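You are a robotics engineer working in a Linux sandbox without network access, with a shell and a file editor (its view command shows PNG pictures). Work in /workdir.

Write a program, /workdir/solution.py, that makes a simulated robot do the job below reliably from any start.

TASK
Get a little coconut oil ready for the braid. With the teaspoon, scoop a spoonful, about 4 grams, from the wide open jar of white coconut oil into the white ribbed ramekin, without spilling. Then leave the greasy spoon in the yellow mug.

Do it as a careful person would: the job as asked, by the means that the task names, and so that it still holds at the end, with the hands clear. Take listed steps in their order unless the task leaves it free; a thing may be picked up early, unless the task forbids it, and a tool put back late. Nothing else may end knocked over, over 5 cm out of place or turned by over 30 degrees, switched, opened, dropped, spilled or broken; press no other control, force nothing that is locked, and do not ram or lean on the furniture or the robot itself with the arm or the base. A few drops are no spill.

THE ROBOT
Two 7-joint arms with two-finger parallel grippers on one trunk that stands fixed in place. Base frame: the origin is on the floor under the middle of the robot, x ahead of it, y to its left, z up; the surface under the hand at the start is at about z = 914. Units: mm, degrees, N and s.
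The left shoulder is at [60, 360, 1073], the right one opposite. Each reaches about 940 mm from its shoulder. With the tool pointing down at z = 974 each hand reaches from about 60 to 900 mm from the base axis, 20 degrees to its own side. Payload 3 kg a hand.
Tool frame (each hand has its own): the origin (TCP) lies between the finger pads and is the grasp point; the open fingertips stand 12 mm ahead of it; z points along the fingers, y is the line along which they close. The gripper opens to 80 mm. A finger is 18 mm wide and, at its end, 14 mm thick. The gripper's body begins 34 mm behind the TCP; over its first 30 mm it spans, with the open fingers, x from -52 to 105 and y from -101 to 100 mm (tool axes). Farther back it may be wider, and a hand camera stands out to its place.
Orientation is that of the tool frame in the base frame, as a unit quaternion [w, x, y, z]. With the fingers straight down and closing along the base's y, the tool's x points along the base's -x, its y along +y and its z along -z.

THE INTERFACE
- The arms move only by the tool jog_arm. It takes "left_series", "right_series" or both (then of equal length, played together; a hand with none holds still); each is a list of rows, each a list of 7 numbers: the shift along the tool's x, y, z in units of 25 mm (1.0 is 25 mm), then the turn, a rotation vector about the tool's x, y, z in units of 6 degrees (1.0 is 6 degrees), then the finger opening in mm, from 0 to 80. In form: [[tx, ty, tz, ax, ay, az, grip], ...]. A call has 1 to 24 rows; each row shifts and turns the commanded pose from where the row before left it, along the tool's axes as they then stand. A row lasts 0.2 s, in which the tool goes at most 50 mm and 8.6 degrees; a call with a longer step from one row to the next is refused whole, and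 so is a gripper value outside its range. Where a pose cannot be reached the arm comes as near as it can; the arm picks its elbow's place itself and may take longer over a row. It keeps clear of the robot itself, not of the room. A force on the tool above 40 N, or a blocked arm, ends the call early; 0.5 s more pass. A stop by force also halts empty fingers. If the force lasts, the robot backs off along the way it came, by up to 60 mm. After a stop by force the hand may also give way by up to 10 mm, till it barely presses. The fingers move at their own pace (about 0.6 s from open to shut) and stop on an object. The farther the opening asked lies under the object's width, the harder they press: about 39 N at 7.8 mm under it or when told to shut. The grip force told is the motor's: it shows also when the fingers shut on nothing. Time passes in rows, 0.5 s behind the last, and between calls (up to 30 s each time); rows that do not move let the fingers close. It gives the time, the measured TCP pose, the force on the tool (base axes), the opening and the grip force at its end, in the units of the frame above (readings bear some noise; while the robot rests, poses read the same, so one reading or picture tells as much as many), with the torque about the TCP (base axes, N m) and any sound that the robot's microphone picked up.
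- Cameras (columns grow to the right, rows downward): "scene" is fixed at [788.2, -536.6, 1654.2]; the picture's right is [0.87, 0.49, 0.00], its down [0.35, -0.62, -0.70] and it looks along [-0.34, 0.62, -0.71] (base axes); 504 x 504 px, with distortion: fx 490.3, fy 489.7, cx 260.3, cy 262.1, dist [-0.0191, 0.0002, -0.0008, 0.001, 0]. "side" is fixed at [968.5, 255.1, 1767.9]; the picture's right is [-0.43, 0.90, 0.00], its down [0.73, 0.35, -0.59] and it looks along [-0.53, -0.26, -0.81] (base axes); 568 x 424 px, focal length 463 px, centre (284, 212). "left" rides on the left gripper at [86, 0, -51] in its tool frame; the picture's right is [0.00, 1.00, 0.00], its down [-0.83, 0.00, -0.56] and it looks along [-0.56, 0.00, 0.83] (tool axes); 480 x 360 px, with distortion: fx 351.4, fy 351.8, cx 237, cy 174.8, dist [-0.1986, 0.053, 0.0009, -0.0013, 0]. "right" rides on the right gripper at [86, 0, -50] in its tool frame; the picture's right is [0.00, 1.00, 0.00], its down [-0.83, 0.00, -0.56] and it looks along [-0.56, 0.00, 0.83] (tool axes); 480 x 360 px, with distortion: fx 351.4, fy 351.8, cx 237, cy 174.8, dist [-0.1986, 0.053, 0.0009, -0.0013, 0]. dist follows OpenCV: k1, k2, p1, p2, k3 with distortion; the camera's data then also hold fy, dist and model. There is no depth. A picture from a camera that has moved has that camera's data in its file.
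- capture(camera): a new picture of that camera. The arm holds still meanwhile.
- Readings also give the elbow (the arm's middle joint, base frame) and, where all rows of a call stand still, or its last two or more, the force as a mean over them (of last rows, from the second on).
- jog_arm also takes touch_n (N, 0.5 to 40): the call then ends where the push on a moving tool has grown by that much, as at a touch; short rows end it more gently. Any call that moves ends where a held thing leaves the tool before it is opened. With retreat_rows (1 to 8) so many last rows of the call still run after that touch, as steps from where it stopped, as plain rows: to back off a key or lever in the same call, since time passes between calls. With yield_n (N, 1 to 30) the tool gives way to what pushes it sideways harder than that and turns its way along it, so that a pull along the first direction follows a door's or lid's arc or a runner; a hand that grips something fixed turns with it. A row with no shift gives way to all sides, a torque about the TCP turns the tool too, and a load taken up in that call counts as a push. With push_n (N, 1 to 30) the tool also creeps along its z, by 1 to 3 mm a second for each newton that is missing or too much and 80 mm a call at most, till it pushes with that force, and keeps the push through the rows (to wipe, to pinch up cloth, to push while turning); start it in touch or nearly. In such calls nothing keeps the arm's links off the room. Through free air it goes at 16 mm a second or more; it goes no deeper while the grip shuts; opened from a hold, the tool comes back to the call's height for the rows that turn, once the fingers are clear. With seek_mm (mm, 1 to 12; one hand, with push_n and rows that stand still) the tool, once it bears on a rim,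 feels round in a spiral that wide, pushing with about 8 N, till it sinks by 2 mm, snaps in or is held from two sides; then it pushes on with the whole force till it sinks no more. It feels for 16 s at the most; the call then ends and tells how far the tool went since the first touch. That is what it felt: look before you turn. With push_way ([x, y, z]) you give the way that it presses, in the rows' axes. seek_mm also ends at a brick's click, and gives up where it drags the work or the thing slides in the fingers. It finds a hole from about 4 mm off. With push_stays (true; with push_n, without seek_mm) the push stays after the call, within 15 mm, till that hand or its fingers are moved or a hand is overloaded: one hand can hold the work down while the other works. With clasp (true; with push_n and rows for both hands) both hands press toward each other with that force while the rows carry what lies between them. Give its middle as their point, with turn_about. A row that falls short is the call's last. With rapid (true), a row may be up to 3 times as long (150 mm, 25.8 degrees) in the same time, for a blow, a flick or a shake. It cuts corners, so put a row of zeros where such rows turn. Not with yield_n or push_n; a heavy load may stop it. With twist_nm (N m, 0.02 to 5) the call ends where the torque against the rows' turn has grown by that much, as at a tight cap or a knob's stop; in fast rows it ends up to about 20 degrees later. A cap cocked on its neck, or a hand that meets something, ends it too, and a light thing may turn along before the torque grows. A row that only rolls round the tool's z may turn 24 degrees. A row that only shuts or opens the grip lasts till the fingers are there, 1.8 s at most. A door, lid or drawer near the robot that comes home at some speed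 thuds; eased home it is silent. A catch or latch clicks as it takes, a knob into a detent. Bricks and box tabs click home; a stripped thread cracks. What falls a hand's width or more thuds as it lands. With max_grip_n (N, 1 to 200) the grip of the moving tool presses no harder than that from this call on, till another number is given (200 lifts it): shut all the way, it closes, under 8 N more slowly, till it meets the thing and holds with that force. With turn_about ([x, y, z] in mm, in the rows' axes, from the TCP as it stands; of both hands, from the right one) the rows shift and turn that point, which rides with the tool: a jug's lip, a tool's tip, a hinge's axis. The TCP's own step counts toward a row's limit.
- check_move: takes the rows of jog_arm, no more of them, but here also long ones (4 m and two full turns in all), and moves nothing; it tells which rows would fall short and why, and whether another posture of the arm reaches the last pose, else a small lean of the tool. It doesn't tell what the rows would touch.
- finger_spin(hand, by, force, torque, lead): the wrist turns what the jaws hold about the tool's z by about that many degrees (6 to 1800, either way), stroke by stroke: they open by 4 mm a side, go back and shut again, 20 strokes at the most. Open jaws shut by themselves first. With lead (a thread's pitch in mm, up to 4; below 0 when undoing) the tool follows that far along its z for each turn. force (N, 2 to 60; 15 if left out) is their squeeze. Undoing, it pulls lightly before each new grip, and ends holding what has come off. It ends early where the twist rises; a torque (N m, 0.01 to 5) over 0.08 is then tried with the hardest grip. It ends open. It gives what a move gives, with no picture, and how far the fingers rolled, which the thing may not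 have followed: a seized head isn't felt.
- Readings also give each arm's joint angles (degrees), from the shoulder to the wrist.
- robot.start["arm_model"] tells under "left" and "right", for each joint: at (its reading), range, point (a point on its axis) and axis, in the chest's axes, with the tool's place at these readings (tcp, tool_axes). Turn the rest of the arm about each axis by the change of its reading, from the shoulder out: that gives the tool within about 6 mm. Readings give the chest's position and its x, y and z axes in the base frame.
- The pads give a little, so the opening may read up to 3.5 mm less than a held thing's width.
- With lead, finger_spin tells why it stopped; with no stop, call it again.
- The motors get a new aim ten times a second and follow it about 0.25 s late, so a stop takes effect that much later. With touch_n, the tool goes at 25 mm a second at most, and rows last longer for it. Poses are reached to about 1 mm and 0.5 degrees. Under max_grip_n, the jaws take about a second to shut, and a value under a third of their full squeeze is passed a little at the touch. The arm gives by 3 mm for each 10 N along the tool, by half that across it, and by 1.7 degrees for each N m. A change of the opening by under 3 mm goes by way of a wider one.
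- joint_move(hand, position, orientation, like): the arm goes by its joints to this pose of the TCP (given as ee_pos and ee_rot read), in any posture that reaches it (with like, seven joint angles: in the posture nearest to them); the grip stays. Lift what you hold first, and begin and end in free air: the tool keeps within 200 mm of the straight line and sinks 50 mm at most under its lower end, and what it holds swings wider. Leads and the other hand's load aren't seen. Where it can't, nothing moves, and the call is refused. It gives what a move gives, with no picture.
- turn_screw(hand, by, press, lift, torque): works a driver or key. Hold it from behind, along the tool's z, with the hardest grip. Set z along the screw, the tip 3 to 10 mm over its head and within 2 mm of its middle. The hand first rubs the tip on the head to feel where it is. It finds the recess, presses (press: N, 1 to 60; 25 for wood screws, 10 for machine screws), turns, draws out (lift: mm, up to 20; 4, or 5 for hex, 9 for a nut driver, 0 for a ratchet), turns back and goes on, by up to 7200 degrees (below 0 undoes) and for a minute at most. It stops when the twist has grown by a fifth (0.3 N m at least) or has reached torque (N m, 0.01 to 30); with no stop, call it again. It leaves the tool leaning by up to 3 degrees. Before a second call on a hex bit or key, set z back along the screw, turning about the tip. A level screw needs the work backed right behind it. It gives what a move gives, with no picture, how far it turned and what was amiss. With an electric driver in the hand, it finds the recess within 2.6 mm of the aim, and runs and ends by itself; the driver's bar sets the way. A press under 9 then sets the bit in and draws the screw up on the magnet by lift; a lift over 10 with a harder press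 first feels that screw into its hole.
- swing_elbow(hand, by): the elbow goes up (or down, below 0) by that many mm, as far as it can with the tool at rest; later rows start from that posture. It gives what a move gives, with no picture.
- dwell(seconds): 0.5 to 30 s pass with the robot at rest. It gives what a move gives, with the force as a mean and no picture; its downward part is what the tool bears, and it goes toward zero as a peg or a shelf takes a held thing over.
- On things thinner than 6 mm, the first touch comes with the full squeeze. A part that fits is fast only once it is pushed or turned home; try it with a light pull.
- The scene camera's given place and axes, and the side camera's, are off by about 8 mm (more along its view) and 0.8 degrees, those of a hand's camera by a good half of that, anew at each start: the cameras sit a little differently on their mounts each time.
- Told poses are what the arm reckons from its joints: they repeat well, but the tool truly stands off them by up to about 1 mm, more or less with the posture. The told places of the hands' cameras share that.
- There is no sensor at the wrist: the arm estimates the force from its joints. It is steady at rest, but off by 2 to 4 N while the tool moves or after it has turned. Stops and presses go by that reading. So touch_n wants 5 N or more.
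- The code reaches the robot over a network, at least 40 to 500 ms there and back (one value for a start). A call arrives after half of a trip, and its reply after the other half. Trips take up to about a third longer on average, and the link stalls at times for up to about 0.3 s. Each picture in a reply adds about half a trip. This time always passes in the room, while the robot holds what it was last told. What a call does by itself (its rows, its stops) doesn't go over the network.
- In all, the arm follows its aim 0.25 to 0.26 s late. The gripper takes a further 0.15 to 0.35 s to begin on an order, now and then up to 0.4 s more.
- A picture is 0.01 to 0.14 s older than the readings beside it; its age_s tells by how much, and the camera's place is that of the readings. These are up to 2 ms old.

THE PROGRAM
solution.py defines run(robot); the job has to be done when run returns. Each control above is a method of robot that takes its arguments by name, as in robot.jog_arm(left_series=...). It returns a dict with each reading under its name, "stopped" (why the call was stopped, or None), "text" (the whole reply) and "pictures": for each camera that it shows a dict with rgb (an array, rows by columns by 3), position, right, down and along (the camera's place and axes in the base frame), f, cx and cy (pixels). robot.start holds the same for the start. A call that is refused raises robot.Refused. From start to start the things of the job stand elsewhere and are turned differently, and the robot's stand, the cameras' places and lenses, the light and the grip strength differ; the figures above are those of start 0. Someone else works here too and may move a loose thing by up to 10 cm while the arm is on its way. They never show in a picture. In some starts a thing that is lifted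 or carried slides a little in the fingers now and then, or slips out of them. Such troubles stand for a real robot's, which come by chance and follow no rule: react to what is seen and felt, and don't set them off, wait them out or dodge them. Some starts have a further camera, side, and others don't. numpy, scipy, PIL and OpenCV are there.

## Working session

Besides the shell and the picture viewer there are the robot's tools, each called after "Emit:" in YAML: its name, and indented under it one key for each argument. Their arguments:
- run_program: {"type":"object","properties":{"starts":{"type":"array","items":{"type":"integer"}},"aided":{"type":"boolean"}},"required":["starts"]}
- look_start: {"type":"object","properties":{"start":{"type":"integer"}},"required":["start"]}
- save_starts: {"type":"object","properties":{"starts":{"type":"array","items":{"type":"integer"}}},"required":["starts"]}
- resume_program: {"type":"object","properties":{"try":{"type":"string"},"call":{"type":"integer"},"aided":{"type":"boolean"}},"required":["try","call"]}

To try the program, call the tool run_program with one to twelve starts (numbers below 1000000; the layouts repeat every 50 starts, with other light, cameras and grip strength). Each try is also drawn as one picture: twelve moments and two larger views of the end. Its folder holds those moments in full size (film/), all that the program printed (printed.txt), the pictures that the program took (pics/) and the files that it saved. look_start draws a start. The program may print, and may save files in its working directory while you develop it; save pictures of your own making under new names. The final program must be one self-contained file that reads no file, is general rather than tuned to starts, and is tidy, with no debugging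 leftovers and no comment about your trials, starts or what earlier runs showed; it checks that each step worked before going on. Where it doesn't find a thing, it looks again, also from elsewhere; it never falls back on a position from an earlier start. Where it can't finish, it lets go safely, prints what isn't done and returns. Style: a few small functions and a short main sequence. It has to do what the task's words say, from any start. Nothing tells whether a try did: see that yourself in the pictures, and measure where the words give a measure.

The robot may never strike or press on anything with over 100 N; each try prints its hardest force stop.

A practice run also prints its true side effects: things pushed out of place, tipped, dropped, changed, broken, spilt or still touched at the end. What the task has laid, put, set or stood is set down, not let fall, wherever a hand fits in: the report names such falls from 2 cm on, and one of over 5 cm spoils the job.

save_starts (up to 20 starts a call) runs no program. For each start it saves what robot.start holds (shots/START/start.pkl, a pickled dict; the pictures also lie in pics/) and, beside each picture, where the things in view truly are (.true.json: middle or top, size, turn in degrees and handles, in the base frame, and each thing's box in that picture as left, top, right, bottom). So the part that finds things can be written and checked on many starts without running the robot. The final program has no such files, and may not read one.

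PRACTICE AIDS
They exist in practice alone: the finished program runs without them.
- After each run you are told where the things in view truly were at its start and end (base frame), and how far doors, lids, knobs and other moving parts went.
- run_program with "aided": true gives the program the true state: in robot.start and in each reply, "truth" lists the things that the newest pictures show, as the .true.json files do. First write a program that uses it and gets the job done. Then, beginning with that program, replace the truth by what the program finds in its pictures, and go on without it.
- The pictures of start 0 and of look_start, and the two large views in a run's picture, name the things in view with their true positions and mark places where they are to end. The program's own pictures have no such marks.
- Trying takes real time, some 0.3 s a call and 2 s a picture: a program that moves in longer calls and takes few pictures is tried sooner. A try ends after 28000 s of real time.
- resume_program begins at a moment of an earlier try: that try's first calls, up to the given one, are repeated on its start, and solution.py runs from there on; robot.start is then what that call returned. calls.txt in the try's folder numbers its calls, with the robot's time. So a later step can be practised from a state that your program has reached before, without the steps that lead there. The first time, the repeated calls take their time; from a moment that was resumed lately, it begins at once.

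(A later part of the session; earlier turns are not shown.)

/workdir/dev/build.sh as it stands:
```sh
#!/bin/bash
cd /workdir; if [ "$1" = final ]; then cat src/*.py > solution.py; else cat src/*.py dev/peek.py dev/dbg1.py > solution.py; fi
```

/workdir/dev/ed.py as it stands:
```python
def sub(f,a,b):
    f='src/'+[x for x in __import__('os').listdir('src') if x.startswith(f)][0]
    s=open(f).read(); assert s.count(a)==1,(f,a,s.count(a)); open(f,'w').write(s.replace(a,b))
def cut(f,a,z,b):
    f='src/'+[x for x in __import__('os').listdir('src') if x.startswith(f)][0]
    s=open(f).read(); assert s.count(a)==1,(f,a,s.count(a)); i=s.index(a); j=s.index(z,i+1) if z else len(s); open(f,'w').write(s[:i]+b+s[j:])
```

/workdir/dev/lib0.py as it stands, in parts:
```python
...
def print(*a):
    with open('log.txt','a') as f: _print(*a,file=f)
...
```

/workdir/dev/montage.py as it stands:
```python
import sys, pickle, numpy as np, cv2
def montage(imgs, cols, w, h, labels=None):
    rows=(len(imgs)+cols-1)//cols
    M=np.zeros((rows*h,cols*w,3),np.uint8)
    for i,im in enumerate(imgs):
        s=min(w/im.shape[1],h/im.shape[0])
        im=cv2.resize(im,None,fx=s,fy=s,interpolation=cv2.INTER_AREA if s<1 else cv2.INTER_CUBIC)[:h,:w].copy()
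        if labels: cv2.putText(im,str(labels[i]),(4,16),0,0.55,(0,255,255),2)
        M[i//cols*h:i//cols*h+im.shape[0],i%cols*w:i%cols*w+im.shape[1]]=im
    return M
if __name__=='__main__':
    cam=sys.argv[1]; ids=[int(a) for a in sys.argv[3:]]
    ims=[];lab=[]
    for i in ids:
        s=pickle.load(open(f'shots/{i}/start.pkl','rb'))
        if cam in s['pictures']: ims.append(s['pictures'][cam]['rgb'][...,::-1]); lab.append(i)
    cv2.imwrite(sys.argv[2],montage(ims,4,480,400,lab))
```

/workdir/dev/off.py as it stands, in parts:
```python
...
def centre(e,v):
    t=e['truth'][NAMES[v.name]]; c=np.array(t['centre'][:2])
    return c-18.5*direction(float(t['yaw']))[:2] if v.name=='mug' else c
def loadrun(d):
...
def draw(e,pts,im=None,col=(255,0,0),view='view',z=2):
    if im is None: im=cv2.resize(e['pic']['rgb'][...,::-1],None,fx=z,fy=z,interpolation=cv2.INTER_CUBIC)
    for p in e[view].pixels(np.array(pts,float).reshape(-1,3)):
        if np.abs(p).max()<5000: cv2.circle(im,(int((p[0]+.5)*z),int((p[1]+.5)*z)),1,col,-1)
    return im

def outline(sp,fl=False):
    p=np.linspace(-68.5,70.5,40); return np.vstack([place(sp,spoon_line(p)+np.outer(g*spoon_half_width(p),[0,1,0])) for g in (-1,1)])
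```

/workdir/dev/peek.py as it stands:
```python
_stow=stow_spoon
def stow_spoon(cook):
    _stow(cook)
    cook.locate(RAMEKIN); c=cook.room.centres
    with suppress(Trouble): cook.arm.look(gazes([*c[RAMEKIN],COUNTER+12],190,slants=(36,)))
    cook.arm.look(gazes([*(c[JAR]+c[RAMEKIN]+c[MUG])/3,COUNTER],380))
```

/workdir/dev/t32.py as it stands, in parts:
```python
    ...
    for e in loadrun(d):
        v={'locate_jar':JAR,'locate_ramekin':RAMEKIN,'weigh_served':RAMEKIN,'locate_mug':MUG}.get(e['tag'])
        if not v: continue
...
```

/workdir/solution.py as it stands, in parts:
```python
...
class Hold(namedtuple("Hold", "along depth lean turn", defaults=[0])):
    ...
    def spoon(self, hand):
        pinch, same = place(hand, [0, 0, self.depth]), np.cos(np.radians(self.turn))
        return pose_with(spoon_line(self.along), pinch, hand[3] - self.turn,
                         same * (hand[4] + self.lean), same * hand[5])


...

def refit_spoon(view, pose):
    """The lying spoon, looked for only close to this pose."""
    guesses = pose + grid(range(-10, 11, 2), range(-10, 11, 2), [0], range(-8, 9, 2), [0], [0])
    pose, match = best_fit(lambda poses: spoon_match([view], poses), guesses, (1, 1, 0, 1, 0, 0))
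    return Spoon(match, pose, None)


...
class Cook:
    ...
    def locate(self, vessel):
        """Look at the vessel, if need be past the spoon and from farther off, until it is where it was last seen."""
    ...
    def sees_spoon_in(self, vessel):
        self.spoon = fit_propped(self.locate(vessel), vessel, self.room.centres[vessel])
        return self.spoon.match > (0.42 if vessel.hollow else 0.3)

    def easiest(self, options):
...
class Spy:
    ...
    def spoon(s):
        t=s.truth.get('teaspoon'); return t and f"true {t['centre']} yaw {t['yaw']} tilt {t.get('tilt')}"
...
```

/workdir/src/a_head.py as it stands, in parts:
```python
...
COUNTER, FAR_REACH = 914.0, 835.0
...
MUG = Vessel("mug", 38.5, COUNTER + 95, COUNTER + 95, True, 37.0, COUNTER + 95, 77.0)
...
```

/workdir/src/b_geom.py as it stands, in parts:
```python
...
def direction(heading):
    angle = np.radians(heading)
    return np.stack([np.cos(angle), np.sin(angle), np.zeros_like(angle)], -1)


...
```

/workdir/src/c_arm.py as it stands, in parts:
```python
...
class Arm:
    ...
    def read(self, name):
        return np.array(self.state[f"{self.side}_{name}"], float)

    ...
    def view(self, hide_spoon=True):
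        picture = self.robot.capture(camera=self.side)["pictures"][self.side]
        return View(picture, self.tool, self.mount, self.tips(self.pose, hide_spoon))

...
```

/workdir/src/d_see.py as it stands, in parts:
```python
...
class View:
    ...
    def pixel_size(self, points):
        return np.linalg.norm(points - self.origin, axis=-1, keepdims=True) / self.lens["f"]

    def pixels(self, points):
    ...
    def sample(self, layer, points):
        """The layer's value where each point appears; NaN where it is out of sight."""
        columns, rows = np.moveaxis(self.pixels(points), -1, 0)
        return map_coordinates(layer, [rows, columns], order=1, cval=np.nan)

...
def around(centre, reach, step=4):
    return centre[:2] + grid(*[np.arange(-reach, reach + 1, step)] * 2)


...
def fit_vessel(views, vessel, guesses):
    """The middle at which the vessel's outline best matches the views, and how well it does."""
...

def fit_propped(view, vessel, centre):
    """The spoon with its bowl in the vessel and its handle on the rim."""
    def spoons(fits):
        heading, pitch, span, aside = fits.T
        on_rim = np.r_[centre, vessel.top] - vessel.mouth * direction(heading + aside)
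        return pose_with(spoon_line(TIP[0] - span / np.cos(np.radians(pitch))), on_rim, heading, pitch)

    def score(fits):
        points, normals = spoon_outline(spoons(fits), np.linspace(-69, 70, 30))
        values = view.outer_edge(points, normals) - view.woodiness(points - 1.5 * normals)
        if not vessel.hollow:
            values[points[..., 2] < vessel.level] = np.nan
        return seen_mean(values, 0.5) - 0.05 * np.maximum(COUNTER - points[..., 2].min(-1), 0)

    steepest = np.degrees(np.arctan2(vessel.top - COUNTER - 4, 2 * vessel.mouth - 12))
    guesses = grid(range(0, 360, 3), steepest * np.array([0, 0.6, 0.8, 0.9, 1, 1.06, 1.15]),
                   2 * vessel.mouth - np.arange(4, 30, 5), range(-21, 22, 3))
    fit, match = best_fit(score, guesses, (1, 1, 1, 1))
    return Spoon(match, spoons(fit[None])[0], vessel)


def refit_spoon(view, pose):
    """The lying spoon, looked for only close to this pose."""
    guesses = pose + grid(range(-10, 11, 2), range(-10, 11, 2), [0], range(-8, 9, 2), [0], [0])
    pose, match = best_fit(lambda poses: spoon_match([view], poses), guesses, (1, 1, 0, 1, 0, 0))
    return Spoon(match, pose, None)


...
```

View /workdir/tmp/m.png

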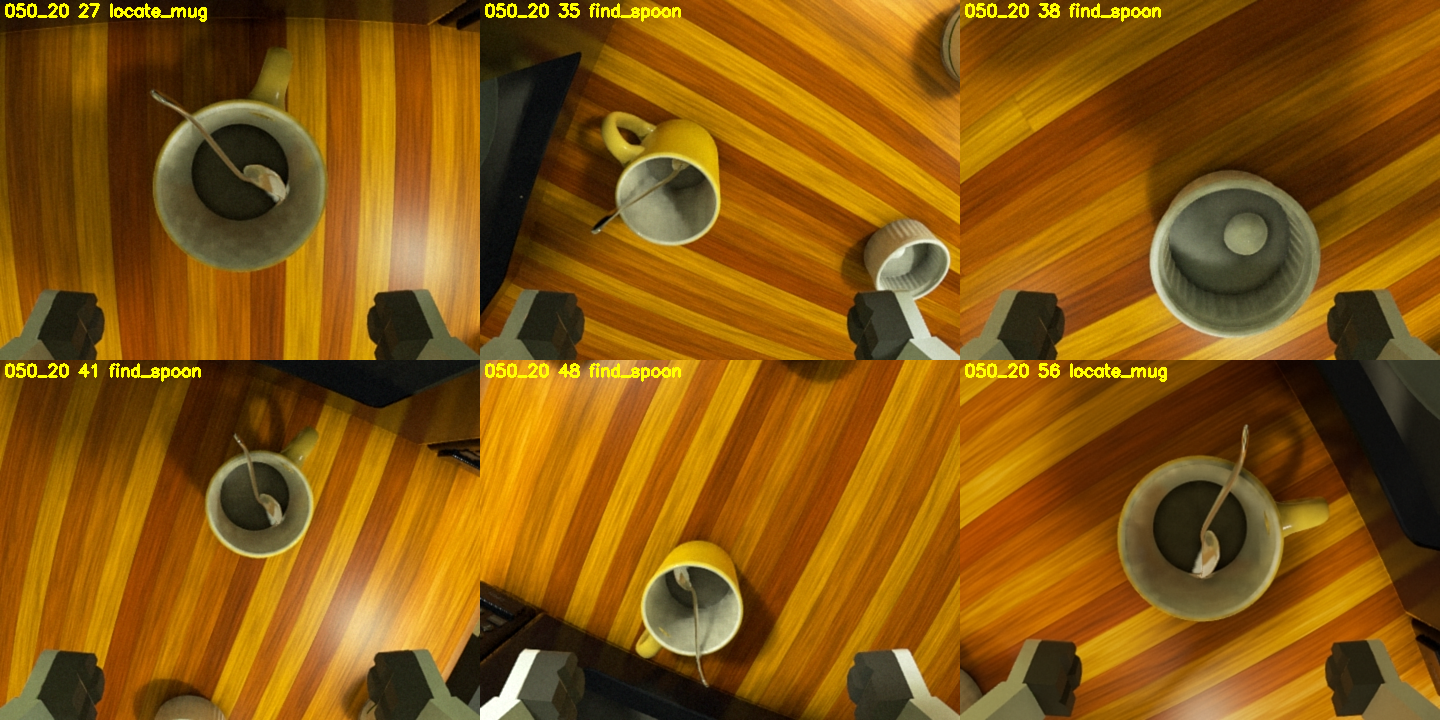

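```bash
cd /workdir && cat dev/dbg1.py | head -90; ls dev; nproc
```

```text
import json, pickle, traceback, time as _time
_print=print
def _fmt(v):
    if isinstance(v,np.ndarray): return np.round(v,1).tolist()
    if isinstance(v,(float,np.floating)): return round(float(v),2)
    if isinstance(v,Vessel): return v.name
    if isinstance(v,Arm): return v.side
    if isinstance(v,tuple): return tuple(_fmt(x) for x in v)
    if isinstance(v,list): return f'[{len(v)}]'
    if isinstance(v,(str,int,bool,np.bool_,type(None))): return v
    return type(v).__name__
def log(*a):
    with open('log.txt','a') as f: _print(*[v if isinstance(v,list) else _fmt(v) for v in a],file=f)
DATA=[]; SPY=[None]; TAG=['start']
class Spy:
    def __init__(s,robot):
        s._r=robot; s.start=robot.start; s.Refused=robot.Refused; s.truth={}; s.n=0; s.t=0; s._note(robot.start); SPY[0]=s
    def _note(s,r):
        for t in r.get('truth',[]):
            o=s.truth.get(t['name'])
            if o and t['name'] not in('teaspoon','hair lock') and 'centre' in t and np.abs(np.subtract(o['centre'],t['centre'])).max()>2: log('MOVED',t['name'],o['centre'],t['centre'])
            s.truth[t['name']]=t
    def __getattr__(s,name):
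        def call(**kw):
            r=getattr(s._r,name)(**kw); s._note(r); s.n+=1
            side='left' if 'left_series' in kw else 'right'
            if name=='jog_arm':
                s.t=r['time_s']
                q=r[side+'_ee_rot']; e=Rotation.from_quat([*q[1:],q[0]]).as_euler('ZYX',degrees=True)
                log('   ',s.n,side[0],r['time_s'],len(kw[side+'_series']),[round(v) for v in r[side+'_ee_pos']],[round(v) for v in e[:2]],'w',r[side+'_width'],'F',[round(v) for v in r[side+'_wrist_force']],'e',round(r[side+'_elbow'][1]),'q',[round(v) for v in r[side+'_joint angles']])
                if r['stopped']: log('STOP',s.n,r['stopped'][:110])
                for k in r:
                    if 'sound' in k or 'heard' in k: log('SOUND',k,str(r[k]))
            elif name=='swing_elbow': log('    swing',s.n,r['time_s'],r[kw['hand']+'_elbow'],r[kw['hand']+'_ee_pos'],r['stopped'],r['text'][:90].replace('\n',' '))
            elif name=='check_move':
                if 'fall short' in r['text']: log('  check',s.n,r['text'][:160])
            return r
        return call
    def centre(s,v):
        t=s.truth.get({'jar':'coconut oil jar','ramekin':'oil dish','mug':'mug'}[v.name])
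        if not t: return np.zeros(2)
        c=np.array(t['centre'][:2])
        return c-18.5*direction(float(t['yaw']))[:2] if v.name=='mug' else c
    def spoon(s):
        t=s.truth.get('teaspoon'); return t and f"true {t['centre']} yaw {t['yaw']} tilt {t.get('tilt')}"
def _wrap(name,after):
    f=globals()[name]
    def g(*a,**k):
        r=f(*a,**k); after(r,*a,**k); return r
    globals()[name]=g
_wrap('fit_vessel',lambda r,views,v,g: log(' vessel',v,r[0],'match',r[1],'err',r[0]-SPY[0].centre(v)))
_wrap('fit_spoon',lambda r,*a,**k: log(' spoon',r,'mid',place(r.pose,[0,0,-7]),SPY[0].spoon()))
_wrap('fit_propped',lambda r,*a,**k: log(' propped',r,'mid',place(r.pose,[0,0,-7]),SPY[0].spoon()))
LAST=[None]
_wrap('best_fit',lambda r,*a: LAST.__setitem__(0,r))
_wrap('fit_oval',lambda r,*a: log(' lump',r,LAST[0]))
_wrap('refit_spoon',lambda r,*a,**k: log(' refit',r.match,r.pose,SPY[0].spoon()))
_wrap('aligned_mount',lambda r,m,*a: log(' align',np.round(Rotation.from_matrix(r.axes@m.axes.T).as_rotvec(degrees=True),2).tolist(),r.origin))
_wrap('fit_hold',lambda r,view,hand,hold: log(' hold',r[0][:3],'match',r[1],'mid',place(r[0].spoon(hand),[0,0,-7]),r[0].spoon(hand)[3:],SPY[0].spoon()))
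def _trace(owner,name):
    f=getattr(owner,name) if owner else globals()[name]
    def g(*a,**k):
        log('>',name,*[_fmt(v) for v in a[1:]],'call',SPY[0].n); TAG.append(name+''.join('_'+v.name for v in a if isinstance(v,Vessel)))
        try: return f(*a,**k)
        finally: TAG.pop()
    setattr(owner,name,g) if owner else globals().update({name:g})
for _n in 'survey locate find_spoon grasp lay_down check_hold press_level turn_over drag_clear serve_oil stow_spoon scoop wipe weigh let_go sees_dollop sees_spoon_in'.split():
    if hasattr(Cook,_n): _trace(Cook,_n)
    elif _n in globals(): _trace(None,_n)
_view=Arm.view
def _rec(a,pic,tag): DATA.append(dict(tag=tag,n=SPY[0].n,side=a.side,pic=pic,pos=a.read('ee_pos'),rot=a.read('ee_rot'),width=a.read('width'),truth=dict(SPY[0].truth),hold=a.hold and tuple(a.hold),mount=tuple(a.mount),centres={v.name:c for v,c in a.room.centres.items()}))
def _v(a,*p,**k):
    v=_view(a,*p,**k); _rec(a,v.lens,TAG[-1]); return v
Arm.view=_v
_init=Arm.__init__
def _i(a,*p): _init(a,*p); _rec(a,a.state['pictures'][a.side],'start')
Arm.__init__=_i
_choose=Arm.choose
def _c(a,o):
    r=_choose(a,o)
    if r[0] is None or r[1] is not None: log(' chose',a,r[1],'effort',r[0] is not None and a.effort(r[0]))
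    return r
Arm.choose=_c
_run=run
def run(robot):
    try: _run(Spy(robot))
    except Exception: log(traceback.format_exc()); raise
    finally: log('END',SPY[0].t,SPY[0].spoon()); pickle.dump(DATA,open('data.pkl','wb'))
build.sh
cam.py
crop.py
dbg0.py
dbg1.py
dm.py
dn.py
dry.py
dw.py
dz.py
e1.py
e10.py
e11.py
e12.py
e13.py
e14.py
e15.py
e2.py
e3.py
e4.py
e5.py
e6.py
e7.py
e8.py
e9.py
ed.py
ends.py
flip.py
last.sh
layouts.py
lg.sh
lib0.py
ll.sh
mklump.py
mock.py
montage.py
mp.py
off.py
peek.py
peek0.py
pm.py
r1.py
r2.py
r3.py
r4.py
r5.py
replay.py
resume.py
sh.sh
t1.py
t10.py
t11.py
t12.py
t13.py
t14.py
t15.py
t16.py
t17.py
t18.py
t19.py
t2.py
t20.py
t21.py
t22.py
t23.py
t24.py
t25.py
t26.py
t27.py
t28.py
t29.py
t3.py
t30.py
t31.py
t32.py
t33.py
t34.py
t35.py
t36.py
t37.py
t38.py
t39.py
t4.py
t40.py
t41.py
t42.py
t43.py
t5.py
t50.py
t51.py
t52.py
t53.py
t54.py
t55.py
t56.py
t57.py
t58.py
t59.py
t6.py
t60.py
t7.py
t8.py
t9.py
x1.py
x2.py
x3.py
2
```

```bash
cd /workdir && cat dev/off.py; cat dev/t60.py; grep -h "propped.*'mug'" runs/*/log.txt | cut -c1-120 | awk '{print $2}' | tr -d '(,' | sort -n | tr '\n' ' '
```

```text
import sys,pickle,glob,time,os
sys.path.insert(0,'dev')
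from montage import montage
exec(''.join(open(f).read() for f in sorted(glob.glob('src/*.py'))))
np.set_printoptions(precision=1,suppress=True,linewidth=200)
NAMES={'jar':'coconut oil jar','ramekin':'oil dish','mug':'mug'}
def rot(e): return Rotation.from_quat(np.roll(e['rot'],-1))
def centre(e,v):
    t=e['truth'][NAMES[v.name]]; c=np.array(t['centre'][:2])
    return c-18.5*direction(float(t['yaw']))[:2] if v.name=='mug' else c
def loadrun(d):
    D=pickle.load(open(d+'/data.pkl','rb')); M={}
    for e in D:
        R=rot(e); tool=Frame(e['pos'],R.as_matrix())
        if 'mount' in e: M[e['side']]=Frame(*e['mount'])
        elif e['tag']=='start': M[e['side']]=camera_mount(e['pic'],tool,e['width'])
        e['mount']=M[e['side']]
        e['hand']=np.r_[e['pos'],Rotation.from_matrix(R.as_matrix()*[1,-1,-1]).as_euler('ZXY',degrees=True)[[0,2,1]]]
        if e.get('hold'): e['hold']=Hold(*e['hold'][:4]) if len(e['hold'])>3 else Hold(-12,8,*e['hold'][1:])
        balls=finger_balls(e['hand'],e['width'])
        e['bare']=View(e['pic'],tool,e['mount'],balls)
        if e.get('hold'): balls=np.vstack([balls,spoon_balls(e['hold'].spoon(e['hand']))])
        e['view']=View(e['pic'],tool,e['mount'],balls)
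    return D
def draw(e,pts,im=None,col=(255,0,0),view='view',z=2):
    if im is None: im=cv2.resize(e['pic']['rgb'][...,::-1],None,fx=z,fy=z,interpolation=cv2.INTER_CUBIC)
    for p in e[view].pixels(np.array(pts,float).reshape(-1,3)):
        if np.abs(p).max()<5000: cv2.circle(im,(int((p[0]+.5)*z),int((p[1]+.5)*z)),1,col,-1)
    return im

def outline(sp,fl=False):
    p=np.linspace(-68.5,70.5,40); return np.vstack([place(sp,spoon_line(p)+np.outer(g*spoon_half_width(p),[0,1,0])) for g in (-1,1)])
import pickle,glob,re,numpy as np
from scipy.spatial.transform import Rotation
for d in sorted(glob.glob('runs/*')):
    if int(d[5:8])<19: continue
    try: D=pickle.load(open(d+'/data.pkl','rb'))
    except Exception: continue
    out=[]; lying=None; pressed=False
    for e in D:
        t=e['truth'].get('teaspoon')
        if not t: continue
        if e['tag'] in('grasp','press_level'): pressed=e['tag']=='press_level'; before=lying; lying=t.get('tilt')
        if e['tag']=='check_hold' and e['hold']:
            if lying is not None:
                p=Rotation.from_matrix(Rotation.from_quat(np.roll(e['rot'],-1)).as_matrix()*[1,-1,-1]).as_euler('ZXY',degrees=True)[2]+35
                out.append(f"[{str(before)+'>' if pressed else ''}{lying} w{float(e['width'])} t{t['tilt']}/{p:.0f}]"); lying=None
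            elif e['width']<3.3 and 'ROLL' not in out: out.append('ROLL')
    if out: print(d[5:].replace('start',''),*out,end=' | ')
0.29 0.32 0.39 0.5 0.51 0.51 0.51 0.53 0.54 0.54 0.54 0.55 0.55 0.55 0.55 0.56 0.56 0.56 0.58 0.58 0.58 0.58 0.59 0.6 0.61 0.61 0.61 0.61 0.62 0.62 0.62 0.63 0.63 0.63 0.63 0.64 0.65 0.65 0.66 
```

```bash
cd /workdir && cat > dev/t61.py <<'EOF'
exec(open('dev/off.py').read())
import inspect
src=''.join(open(f).read() for f in sorted(glob.glob('src/*.py')))
s=src[src.index('def fit_propped'):src.index('def refit_spoon')]
s=s.replace('def fit_propped(view, vessel, centre)','def fp(view, vessel, centre, bank)').replace('on_rim, heading, pitch)','on_rim, heading, pitch, bank)')
exec(s)
ims=[];lab=[]
for d in sys.argv[1:]:
    D=loadrun('runs/'+d.replace('_','_start'))
    for e in D:
        if e['tag']!='locate_mug': continue
        t=e['truth']['teaspoon']; c=centre(e,MUG)
        c2,m=fit_vessel([e['view']],MUG,around(c,9,3))
        inside=not e.get('hold') and np.hypot(*(np.array(t['centre'][:2])-c))<35
        t0=time.time()
        r=[fp(e['view'],MUG,c2,b) for b in (0,-70,70)]
        print(d,e['n'],'IN' if inside else 'empty',t.get('tilt'),[round(x.match,2) for x in r],round(time.time()-t0,1),flush=True)
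        b=max(r,key=lambda x:x.match)
        ims.append(draw(e,outline(b.pose))); lab.append(f"{d} {e['n']} {b.match:.2f}")
cv2.imwrite('tmp/m.png',montage(ims[:9],3,560,420,lab))
EOF
timeout 550 python dev/t61.py 050_20 049_20 049_70 049_71 049_73 049_74 049_77
```

```text
050_20 15 empty 92 [np.float64(0.19), np.float64(0.25), np.float64(0.25)] 16.7
050_20 27 IN 95 [np.float64(0.33), np.float64(0.25), np.float64(0.22)] 17.2
050_20 56 IN 95 [np.float64(0.32), np.float64(0.2), np.float64(0.11)] 17.6
049_20 80 empty 9 [np.float64(0.19), np.float64(0.15), np.float64(0.2)] 13.8
049_20 92 IN 63 [np.float64(0.54), np.float64(0.21), np.float64(0.18)] 14.1
049_70 90 empty 2 [np.float64(0.19), np.float64(0.19), np.float64(0.3)] 11.0
049_70 101 IN 61 [np.float64(0.58), np.float64(0.23), np.float64(0.24)] 11.2
049_71 53 empty 2 [np.float64(0.24), np.float64(0.23), np.float64(0.2)] 11.4
049_71 64 IN 59 [np.float64(0.61), np.float64(0.22), np.float64(0.21)] 13.8
049_73 146 empty 8 [np.float64(0.19), np.float64(0.3), np.float64(0.23)] 15.1
049_73 157 IN 63 [np.float64(0.58), np.float64(0.31), np.float64(0.37)] 13.7
049_74 56 empty 2 [np.float64(0.3), np.float64(0.32), np.float64(0.26)] 13.0
049_74 65 IN 59 [np.float64(0.63), np.float64(0.23), np.float64(0.19)] 10.7
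049_77 89 empty 2 [np.float64(0.21), np.float64(0.2), np.float64(0.23)] 10.0
049_77 98 IN 60 [np.float64(0.54), np.float64(0.24), np.float64(0.22)] 10.1
```

View /workdir/tmp/m.png

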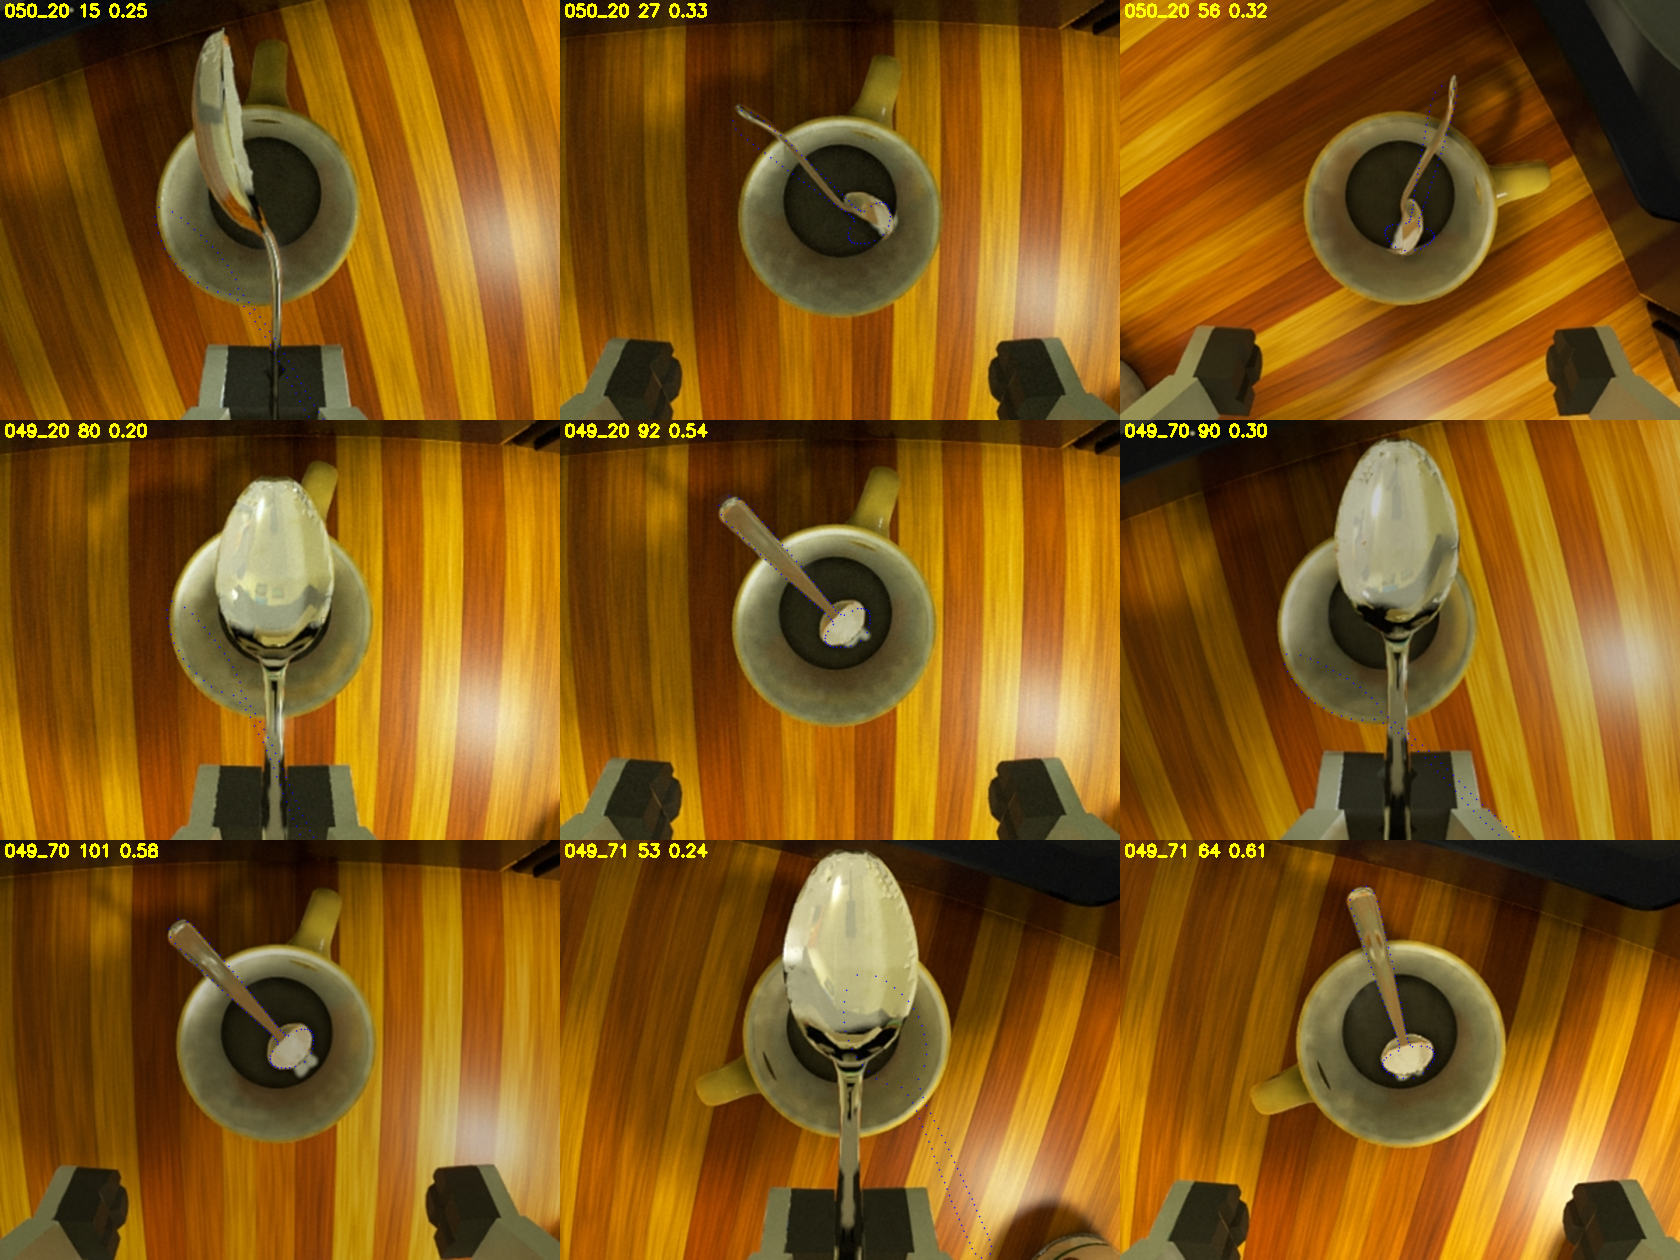

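```bash
cd /workdir && cat > dev/t62.py <<'EOF'
exec(open('dev/off.py').read())
def glint(view, centre):
    rings = np.r_[centre, COUNTER + 12] + np.vstack([radius * direction(np.arange(0, 360, 10)) for radius in (12,20,28)])
    at_rim = rings + (view.origin - rings) * (MUG.top - rings[0, 2]) / (view.origin[2] - rings[0, 2])
    light = view.sample(view.light, rings[np.linalg.norm(at_rim[:, :2] - centre, axis=1) < MUG.mouth - 5])
    n=np.isfinite(light).sum()
    if n<5: return n,0,0
    return int(n), round(float(np.ptp(np.nanpercentile(light,[25,95]))),2), round(float(np.mean(light>np.nanmin(light)+0.8)),2)
I=[];E=[];H=[]
for d in sorted(glob.glob('runs/*')):
    if int(d[5:8])<25 or not os.path.exists(d+'/data.pkl'): continue
    try: D=loadrun(d)
    except Exception as x: continue
    for e in D:
        if 'mug' not in e['truth'] or 'teaspoon' not in e['truth']: continue
        t=e['truth']['teaspoon']; c=centre(e,MUG)
        if np.linalg.norm(e['view'].origin[:2]-c)>0.3*(e['view'].origin[2]-COUNTER): continue
        c2,m=fit_vessel([e['view']],MUG,around(c,9,3))
        if m<0.42: continue
        inside=not e.get('hold') and np.hypot(*(np.array(t['centre'][:2])-c))<35
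        g=glint(e['view'],c2)
        (I if inside else H if e.get('hold') else E).append((g[1],g[2],int(g[0]),d[5:].replace('start',''),e['n'],e['tag']))
for L,nm in((I,'in'),(E,'empty'),(H,'held')):
    L.sort(); print(nm,len(L),[x[0] for x in L][::max(1,len(L)//25)]); print('   ',L[:4] if nm=='in' else L[-4:])
print([x[:3] for x in I if x[5]=='locate_mug'])
EOF
timeout 570 python dev/t62.py
```

```text
in 58 [0.99, 1.13, 1.13, 1.17, 1.18, 1.19, 1.2, 1.22, 1.25, 1.27, 1.3, 1.34, 1.35, 1.36, 1.37, 1.38, 1.42, 1.43, 1.44, 1.46, 1.48, 1.5, 1.51, 1.53, 1.53, 1.56, 1.57, 1.59, 1.61]
    [(0.99, 0.27, 108, '050_20', 41, 'find_spoon'), (1.1, 0.36, 80, '030_18', 74, 'stow_spoon'), (1.13, 0.25, 75, '034_103', 94, 'stow_spoon'), (1.13, 0.45, 85, '038_158', 98, 'locate_mug')]
empty 28 [0.47, 0.55, 0.57, 0.58, 0.62, 0.64, 0.65, 0.66, 0.7, 0.72, 0.74, 0.75, 0.75, 0.76, 0.76, 0.78, 0.78, 0.79, 0.79, 0.81, 0.81, 0.82, 0.82, 0.84, 0.87, 0.88, 0.88, 0.89]
    [(0.87, 0.15, 97, '029_15', 20, 'survey'), (0.88, 0.15, 97, '031_15', 20, 'survey'), (0.88, 0.16, 96, '030_65', 20, 'survey'), (0.89, 0.15, 97, '031_115', 20, 'survey')]
held 76 [0, 0, 0, 0, 0, 0, 0, 0, 0, 0, 0, 0, 0, 0, 0, 0, 0, 0, 0, 0, 0, 0, 0.05, 0.11, 0.14, 0.64]
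    [(0.14, 0.0, 81, '048_21', 57, 'locate_mug'), (0.17, 0.0, 81, '048_21', 58, 'check_hold'), (0.62, 0.0, 5, '049_74', 57, 'check_hold'), (0.64, 0.0, 5, '049_74', 56, 'locate_mug')]
[(1.13, 0.45, 85), (1.13, 0.5, 108), (1.15, 0.47, 108), (1.17, 0.18, 108), (1.18, 0.46, 108), (1.19, 0.52, 108), (1.19, 0.65, 108), (1.2, 0.21, 108), (1.22, 0.46, 108), (1.23, 0.3, 108), (1.27, 0.32, 108), (1.33, 0.31, 108), (1.34, 0.33, 108), (1.35, 0.33, 108), (1.37, 0.33, 108), (1.37, 0.34, 108), (1.4, 0.31, 108), (1.43, 0.33, 108), (1.44, 0.33, 108), (1.44, 0.38, 108), (1.46, 0.31, 108), (1.46, 0.31, 108), (1.48, 0.3, 108), (1.49, 0.36, 108), (1.5, 0.3, 108), (1.51, 0.31, 108), (1.52, 0.29, 108), (1.53, 0.26, 108), (1.53, 0.35, 108), (1.56, 0.31, 108), (1.56, 0.32, 108), (1.57, 0.3, 108), (1.57, 0.31, 108), (1.58, 0.28, 108), (1.59, 0.32, 108), (1.6, 0.33, 108), (1.61, 0.3, 108), (1.66, 0.32, 108)]
```

```bash
cd /workdir && sed -i 's/COUNTER + 12\] + np.vstack(\[radius \* direction(np.arange(0, 360, 10)) for radius in (12,20,28)\])/COUNTER + 8] + 20 * direction(np.arange(0, 360, 5))/' dev/t62.py && grep -n "rings =" dev/t62.py && timeout 570 python dev/t62.py | cut -c1-700
```

```text
3:    rings = np.r_[centre, COUNTER + 8] + 20 * direction(np.arange(0, 360, 5))
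in 58 [0.43, 0.6, 0.92, 0.95, 1.04, 1.08, 1.09, 1.11, 1.15, 1.21, 1.22, 1.26, 1.27, 1.27, 1.28, 1.29, 1.31, 1.31, 1.33, 1.34, 1.35, 1.36, 1.39, 1.41, 1.43, 1.45, 1.48, 1.51, 1.54]
    [(0.43, 0.05, 43, '034_103', 94, 'stow_spoon'), (0.52, 0.22, 54, '038_158', 98, 'locate_mug'), (0.6, 0.09, 47, '030_18', 74, 'stow_spoon'), (0.88, 0.08, 72, '025_12', 91, 'stow_spoon')]
empty 28 [0.36, 0.39, 0.39, 0.48, 0.53, 0.55, 0.56, 0.58, 0.6, 0.62, 0.62, 0.64, 0.65, 0.66, 0.66, 0.68, 0.68, 0.69, 0.71, 0.74, 0.79, 0.79, 0.8, 0.81, 0.81, 0.82, 0.83, 0.83]
    [(0.81, 0.11, 72, '031_115', 20, 'survey'), (0.82, 0.12, 72, '030_65', 20, 'survey'), (0.83, 0.11, 72, '029_15', 20, 'survey'), (0.83, 0.12, 72, '031_15', 20, 'survey')]
held 76 [0, 0, 0, 0, 0, 0, 0, 0, 0, 0, 0, 0, 0, 0, 0, 0, 0, 0, 0, 0, 0, 0, 0, 0, 0, 0.17]
    [(0, 0, 0, '050_20', 15, 'locate_mug'), (0, 0, 0, '050_20', 16, 'check_hold'), (0.14, 0.0, 49, '048_21', 57, 'locate_mug'), (0.17, 0.0, 49, '048_21', 58, 'check_hold')]
[(0.52, 0.22, 54), (0.95, 0.11, 72), (1.03, 0.17, 72), (1.04, 0.1, 72), (1.08, 0.32, 72), (1.08, 0.43, 72), (1.08, 0.46, 72), (1.09, 0.18, 72), (1.1, 0.38, 72), (1.11, 0.35, 72), (1.15, 0.35, 72), (1.22, 0.33, 72), (1.27, 0.31, 72), (1.28, 0.32, 72), (1.28, 0.35, 72), (1.29, 0.33, 72), (1.29, 0.33, 72), (1.31, 0.21, 72), (1.31, 0.32, 72), (1.31, 0.36, 72), (1.32, 0.35, 72), (1.34, 0.33, 72), (1.35, 0.31, 72), (1.36, 0.25, 72), (1.36, 0.36, 72), (1.39, 0.28, 72), (1.4, 0.35, 72), (1.41, 0.33, 72), (1.41, 0.36, 72), (1.43, 0.35, 72), (1.45, 0.33, 72), (1.45, 0.36, 72), (1.46, 0.36, 72), (1.48, 0.35, 72), (1.48, 0.36, 72), (1.52, 0.35, 72), (1.54, 0.36, 72), (1.55, 0.32, 72)]
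```

```bash
cd /workdir && cat > dev/t63.py <<'EOF'
exec(open('dev/off.py').read())
ims=[];lab=[]
for d,n in (('031_15',20),('030_65',20),('034_103',94),('038_158',98),('050_20',41),('048_21',57)):
    for e in loadrun('runs/'+d.replace('_','_start')):
        if e['n']==n:
            c,m=fit_vessel([e['view']],MUG,around(centre(e,MUG),9,3))
            im=draw(e,np.r_[c,COUNTER+8]+20*direction(np.arange(0,360,10.)),z=3)
            p=(e['view'].pixels(np.r_[c,COUNTER+50])*3).astype(int); r=int(3*70/e['view'].pixel_size(np.r_[c,COUNTER+50])[0])
            ims.append(im[max(p[1]-r,0):p[1]+r,max(p[0]-r,0):p[0]+r]); lab.append(f'{d} {n}')
cv2.imwrite('tmp/m.png',montage(ims,3,400,400,lab))
EOF
python dev/t63.py
```

```text
(no output)
```

View /workdir/tmp/m.png

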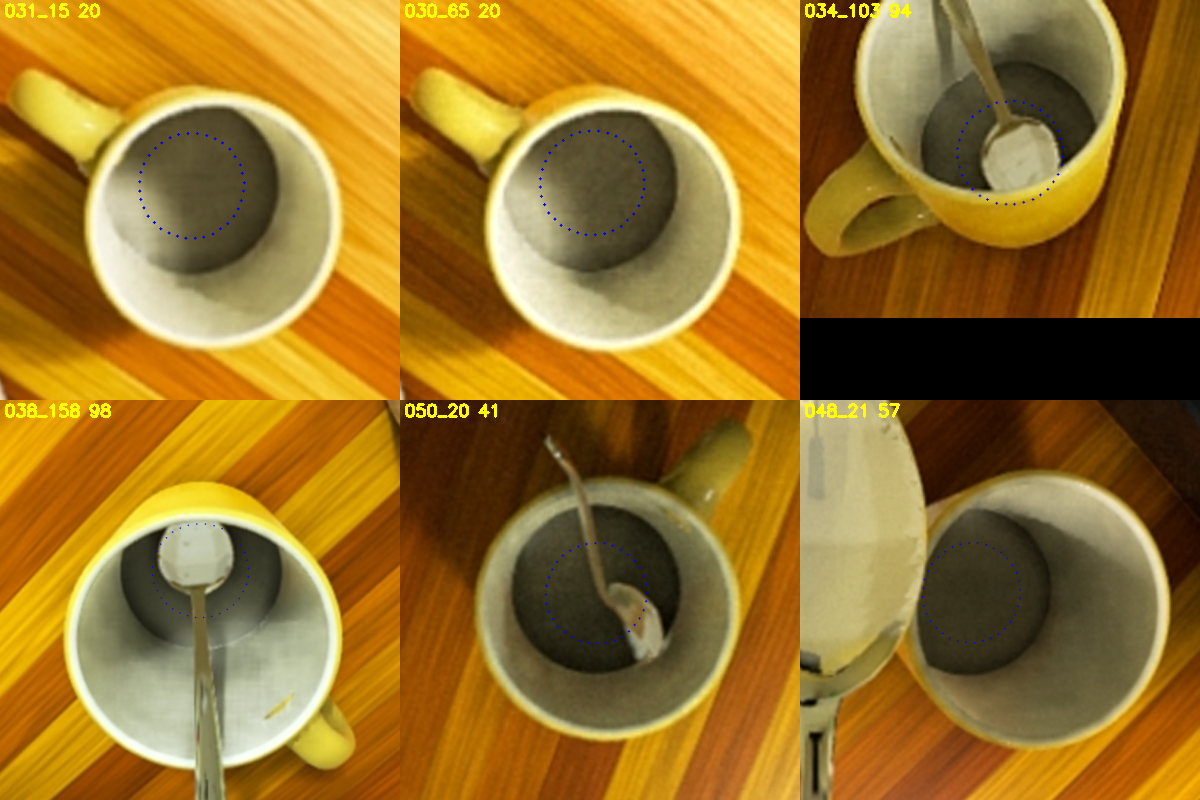

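```bash
cd /workdir && python - <<'EOF'
s=open('dev/t62.py').read()
a=s.index('def glint'); b=s.index('I=[]')
s=s[:a]+'''def glint(view, centre):
    ring = np.r_[centre, COUNTER + 8] + 18 * direction(np.arange(0, 361, 8))
    at_rim = ring + (view.origin - ring) * (MUG.top - ring[0, 2]) / (view.origin[2] - ring[0, 2])
    shown = np.linalg.norm(at_rim[:, :2] - centre, axis=1) < MUG.mouth - 5
    steps = np.nan_to_num(np.diff(np.where(shown, view.sample(view.light, ring), np.nan)))
    return int(shown.sum()), round(float(min(steps.max(),-steps.min())),2), round(float(np.ptp(steps)),2)
'''+s[b:]
open('dev/t62.py','w').write(s)
EOF
timeout 570 python dev/t62.py | cut -c1-700
```

```text
in 58 [0.07, 0.25, 0.36, 0.43, 0.54, 0.56, 0.57, 0.6, 0.62, 0.63, 0.65, 0.66, 0.68, 0.69, 0.7, 0.76, 0.77, 0.79, 0.82, 0.84, 0.86, 0.87, 0.89, 0.9, 0.94, 0.98, 1.0, 1.03, 1.06]
    [(0.07, 0.48, 27, '037_102', 110, 'stow_spoon'), (0.24, 0.81, 27, '034_102', 132, 'stow_spoon'), (0.25, 0.57, 29, '034_103', 94, 'stow_spoon'), (0.31, 0.68, 33, '030_18', 74, 'stow_spoon')]
empty 28 [0.05, 0.05, 0.06, 0.06, 0.07, 0.08, 0.08, 0.08, 0.08, 0.09, 0.09, 0.1, 0.1, 0.1, 0.1, 0.1, 0.1, 0.1, 0.11, 0.12, 0.12, 0.12, 0.12, 0.12, 0.13, 0.13, 0.14, 0.14]
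    [(0.13, 0.26, 46, '029_15', 17, 'survey'), (0.13, 0.28, 46, '031_15', 20, 'survey'), (0.14, 0.28, 46, '031_15', 17, 'survey'), (0.14, 0.29, 46, '030_65', 17, 'survey')]
held 76 [0.0, 0.0, 0.0, 0.0, 0.0, 0.0, 0.0, 0.0, 0.0, 0.0, 0.0, 0.0, 0.0, 0.0, 0.0, 0.0, 0.0, 0.0, 0.0, 0.0, 0.0, 0.0, 0.0, 0.0, 0.0, 0.05]
    [(0.0, 0.0, 46, '050_20', 15, 'locate_mug'), (0.0, 0.0, 46, '050_20', 16, 'check_hold'), (0.03, 0.08, 34, '048_21', 58, 'check_hold'), (0.05, 0.1, 34, '048_21', 57, 'locate_mug')]
[(0.4, 1.2, 37), (0.59, 1.28, 46), (0.6, 1.33, 46), (0.62, 1.57, 46), (0.63, 1.48, 46), (0.63, 1.65, 46), (0.65, 1.49, 46), (0.66, 1.46, 46), (0.66, 1.47, 46), (0.68, 1.8, 46), (0.69, 1.69, 46), (0.7, 1.62, 46), (0.7, 1.84, 46), (0.76, 1.6, 46), (0.77, 1.64, 46), (0.78, 1.77, 46), (0.79, 2.03, 46), (0.81, 1.88, 46), (0.82, 1.66, 46), (0.82, 1.98, 46), (0.84, 1.97, 46), (0.85, 1.78, 46), (0.86, 1.73, 46), (0.87, 2.02, 46), (0.88, 2.04, 46), (0.89, 1.8, 46), (0.89, 1.83, 46), (0.91, 1.87, 46), (0.94, 1.92, 46), (0.94, 1.93, 46), (0.98, 2.03, 46), (0.99, 2.05, 46), (1.0, 2.35, 46), (1.01, 2.12, 46), (1.03, 2.16, 46), (1.05, 2.19, 46), (1.06, 2.16, 46), (1.25, 2.72, 46)]
```

```bash
cd /workdir && python - <<'EOF'
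exec(open('dev/ed.py').read())
sub('d','''def refit_spoon(view, pose):''','''def mug_holds_something(view, centre):
    """Whether sharp edges cross the mug's plain floor, as those of a spoon do whichever way it is rolled."""
    ring = np.r_[centre, COUNTER + 8] + 18 * direction(np.arange(0, 361, 8))
    at_rim = ring + (view.origin - ring) * (MUG.top - ring[0, 2]) / (view.origin[2] - ring[0, 2])
    in_sight = np.linalg.norm(at_rim[:, :2] - centre, axis=1) < MUG.mouth - 5
    return np.ptp(np.nan_to_num(np.diff(np.where(in_sight, view.sample(view.light, ring), np.nan)))) > 0.7


def refit_spoon(view, pose):''')
sub('e','''        self.spoon = fit_propped(self.locate(vessel), vessel, self.room.centres[vessel])
        return self.spoon.match > (0.42 if vessel.hollow else 0.3)
''','''        view, centre = self.locate(vessel), self.room.centres[vessel]
        self.spoon = fit_propped(view, vessel, centre)
        outlined = self.spoon.match > (0.42 if vessel.hollow else 0.3)
        return outlined or vessel is MUG and mug_holds_something(view, centre)
''')
EOF
cat > dev/t64.py <<'EOF'
exec(open('dev/off.py').read())
for e in loadrun('runs/050_start20'):
    if e['tag']=='locate_mug':
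        c,m=fit_vessel([e['view']],MUG,around(centre(e,MUG),9,3)); print(e['n'],mug_holds_something(e['view'],c))
EOF
python dev/t64.py; dev/build.sh final; awk 'length>120' solution.py | wc -l; wc -l solution.py; python -m pyflakes solution.py 2>&1 | head; python -c "import ast;ast.parse(open('solution.py').read())"
```

```text
15 False
27 True
56 True
0
983 solution.py
python3.13: No module named pyflakes
```

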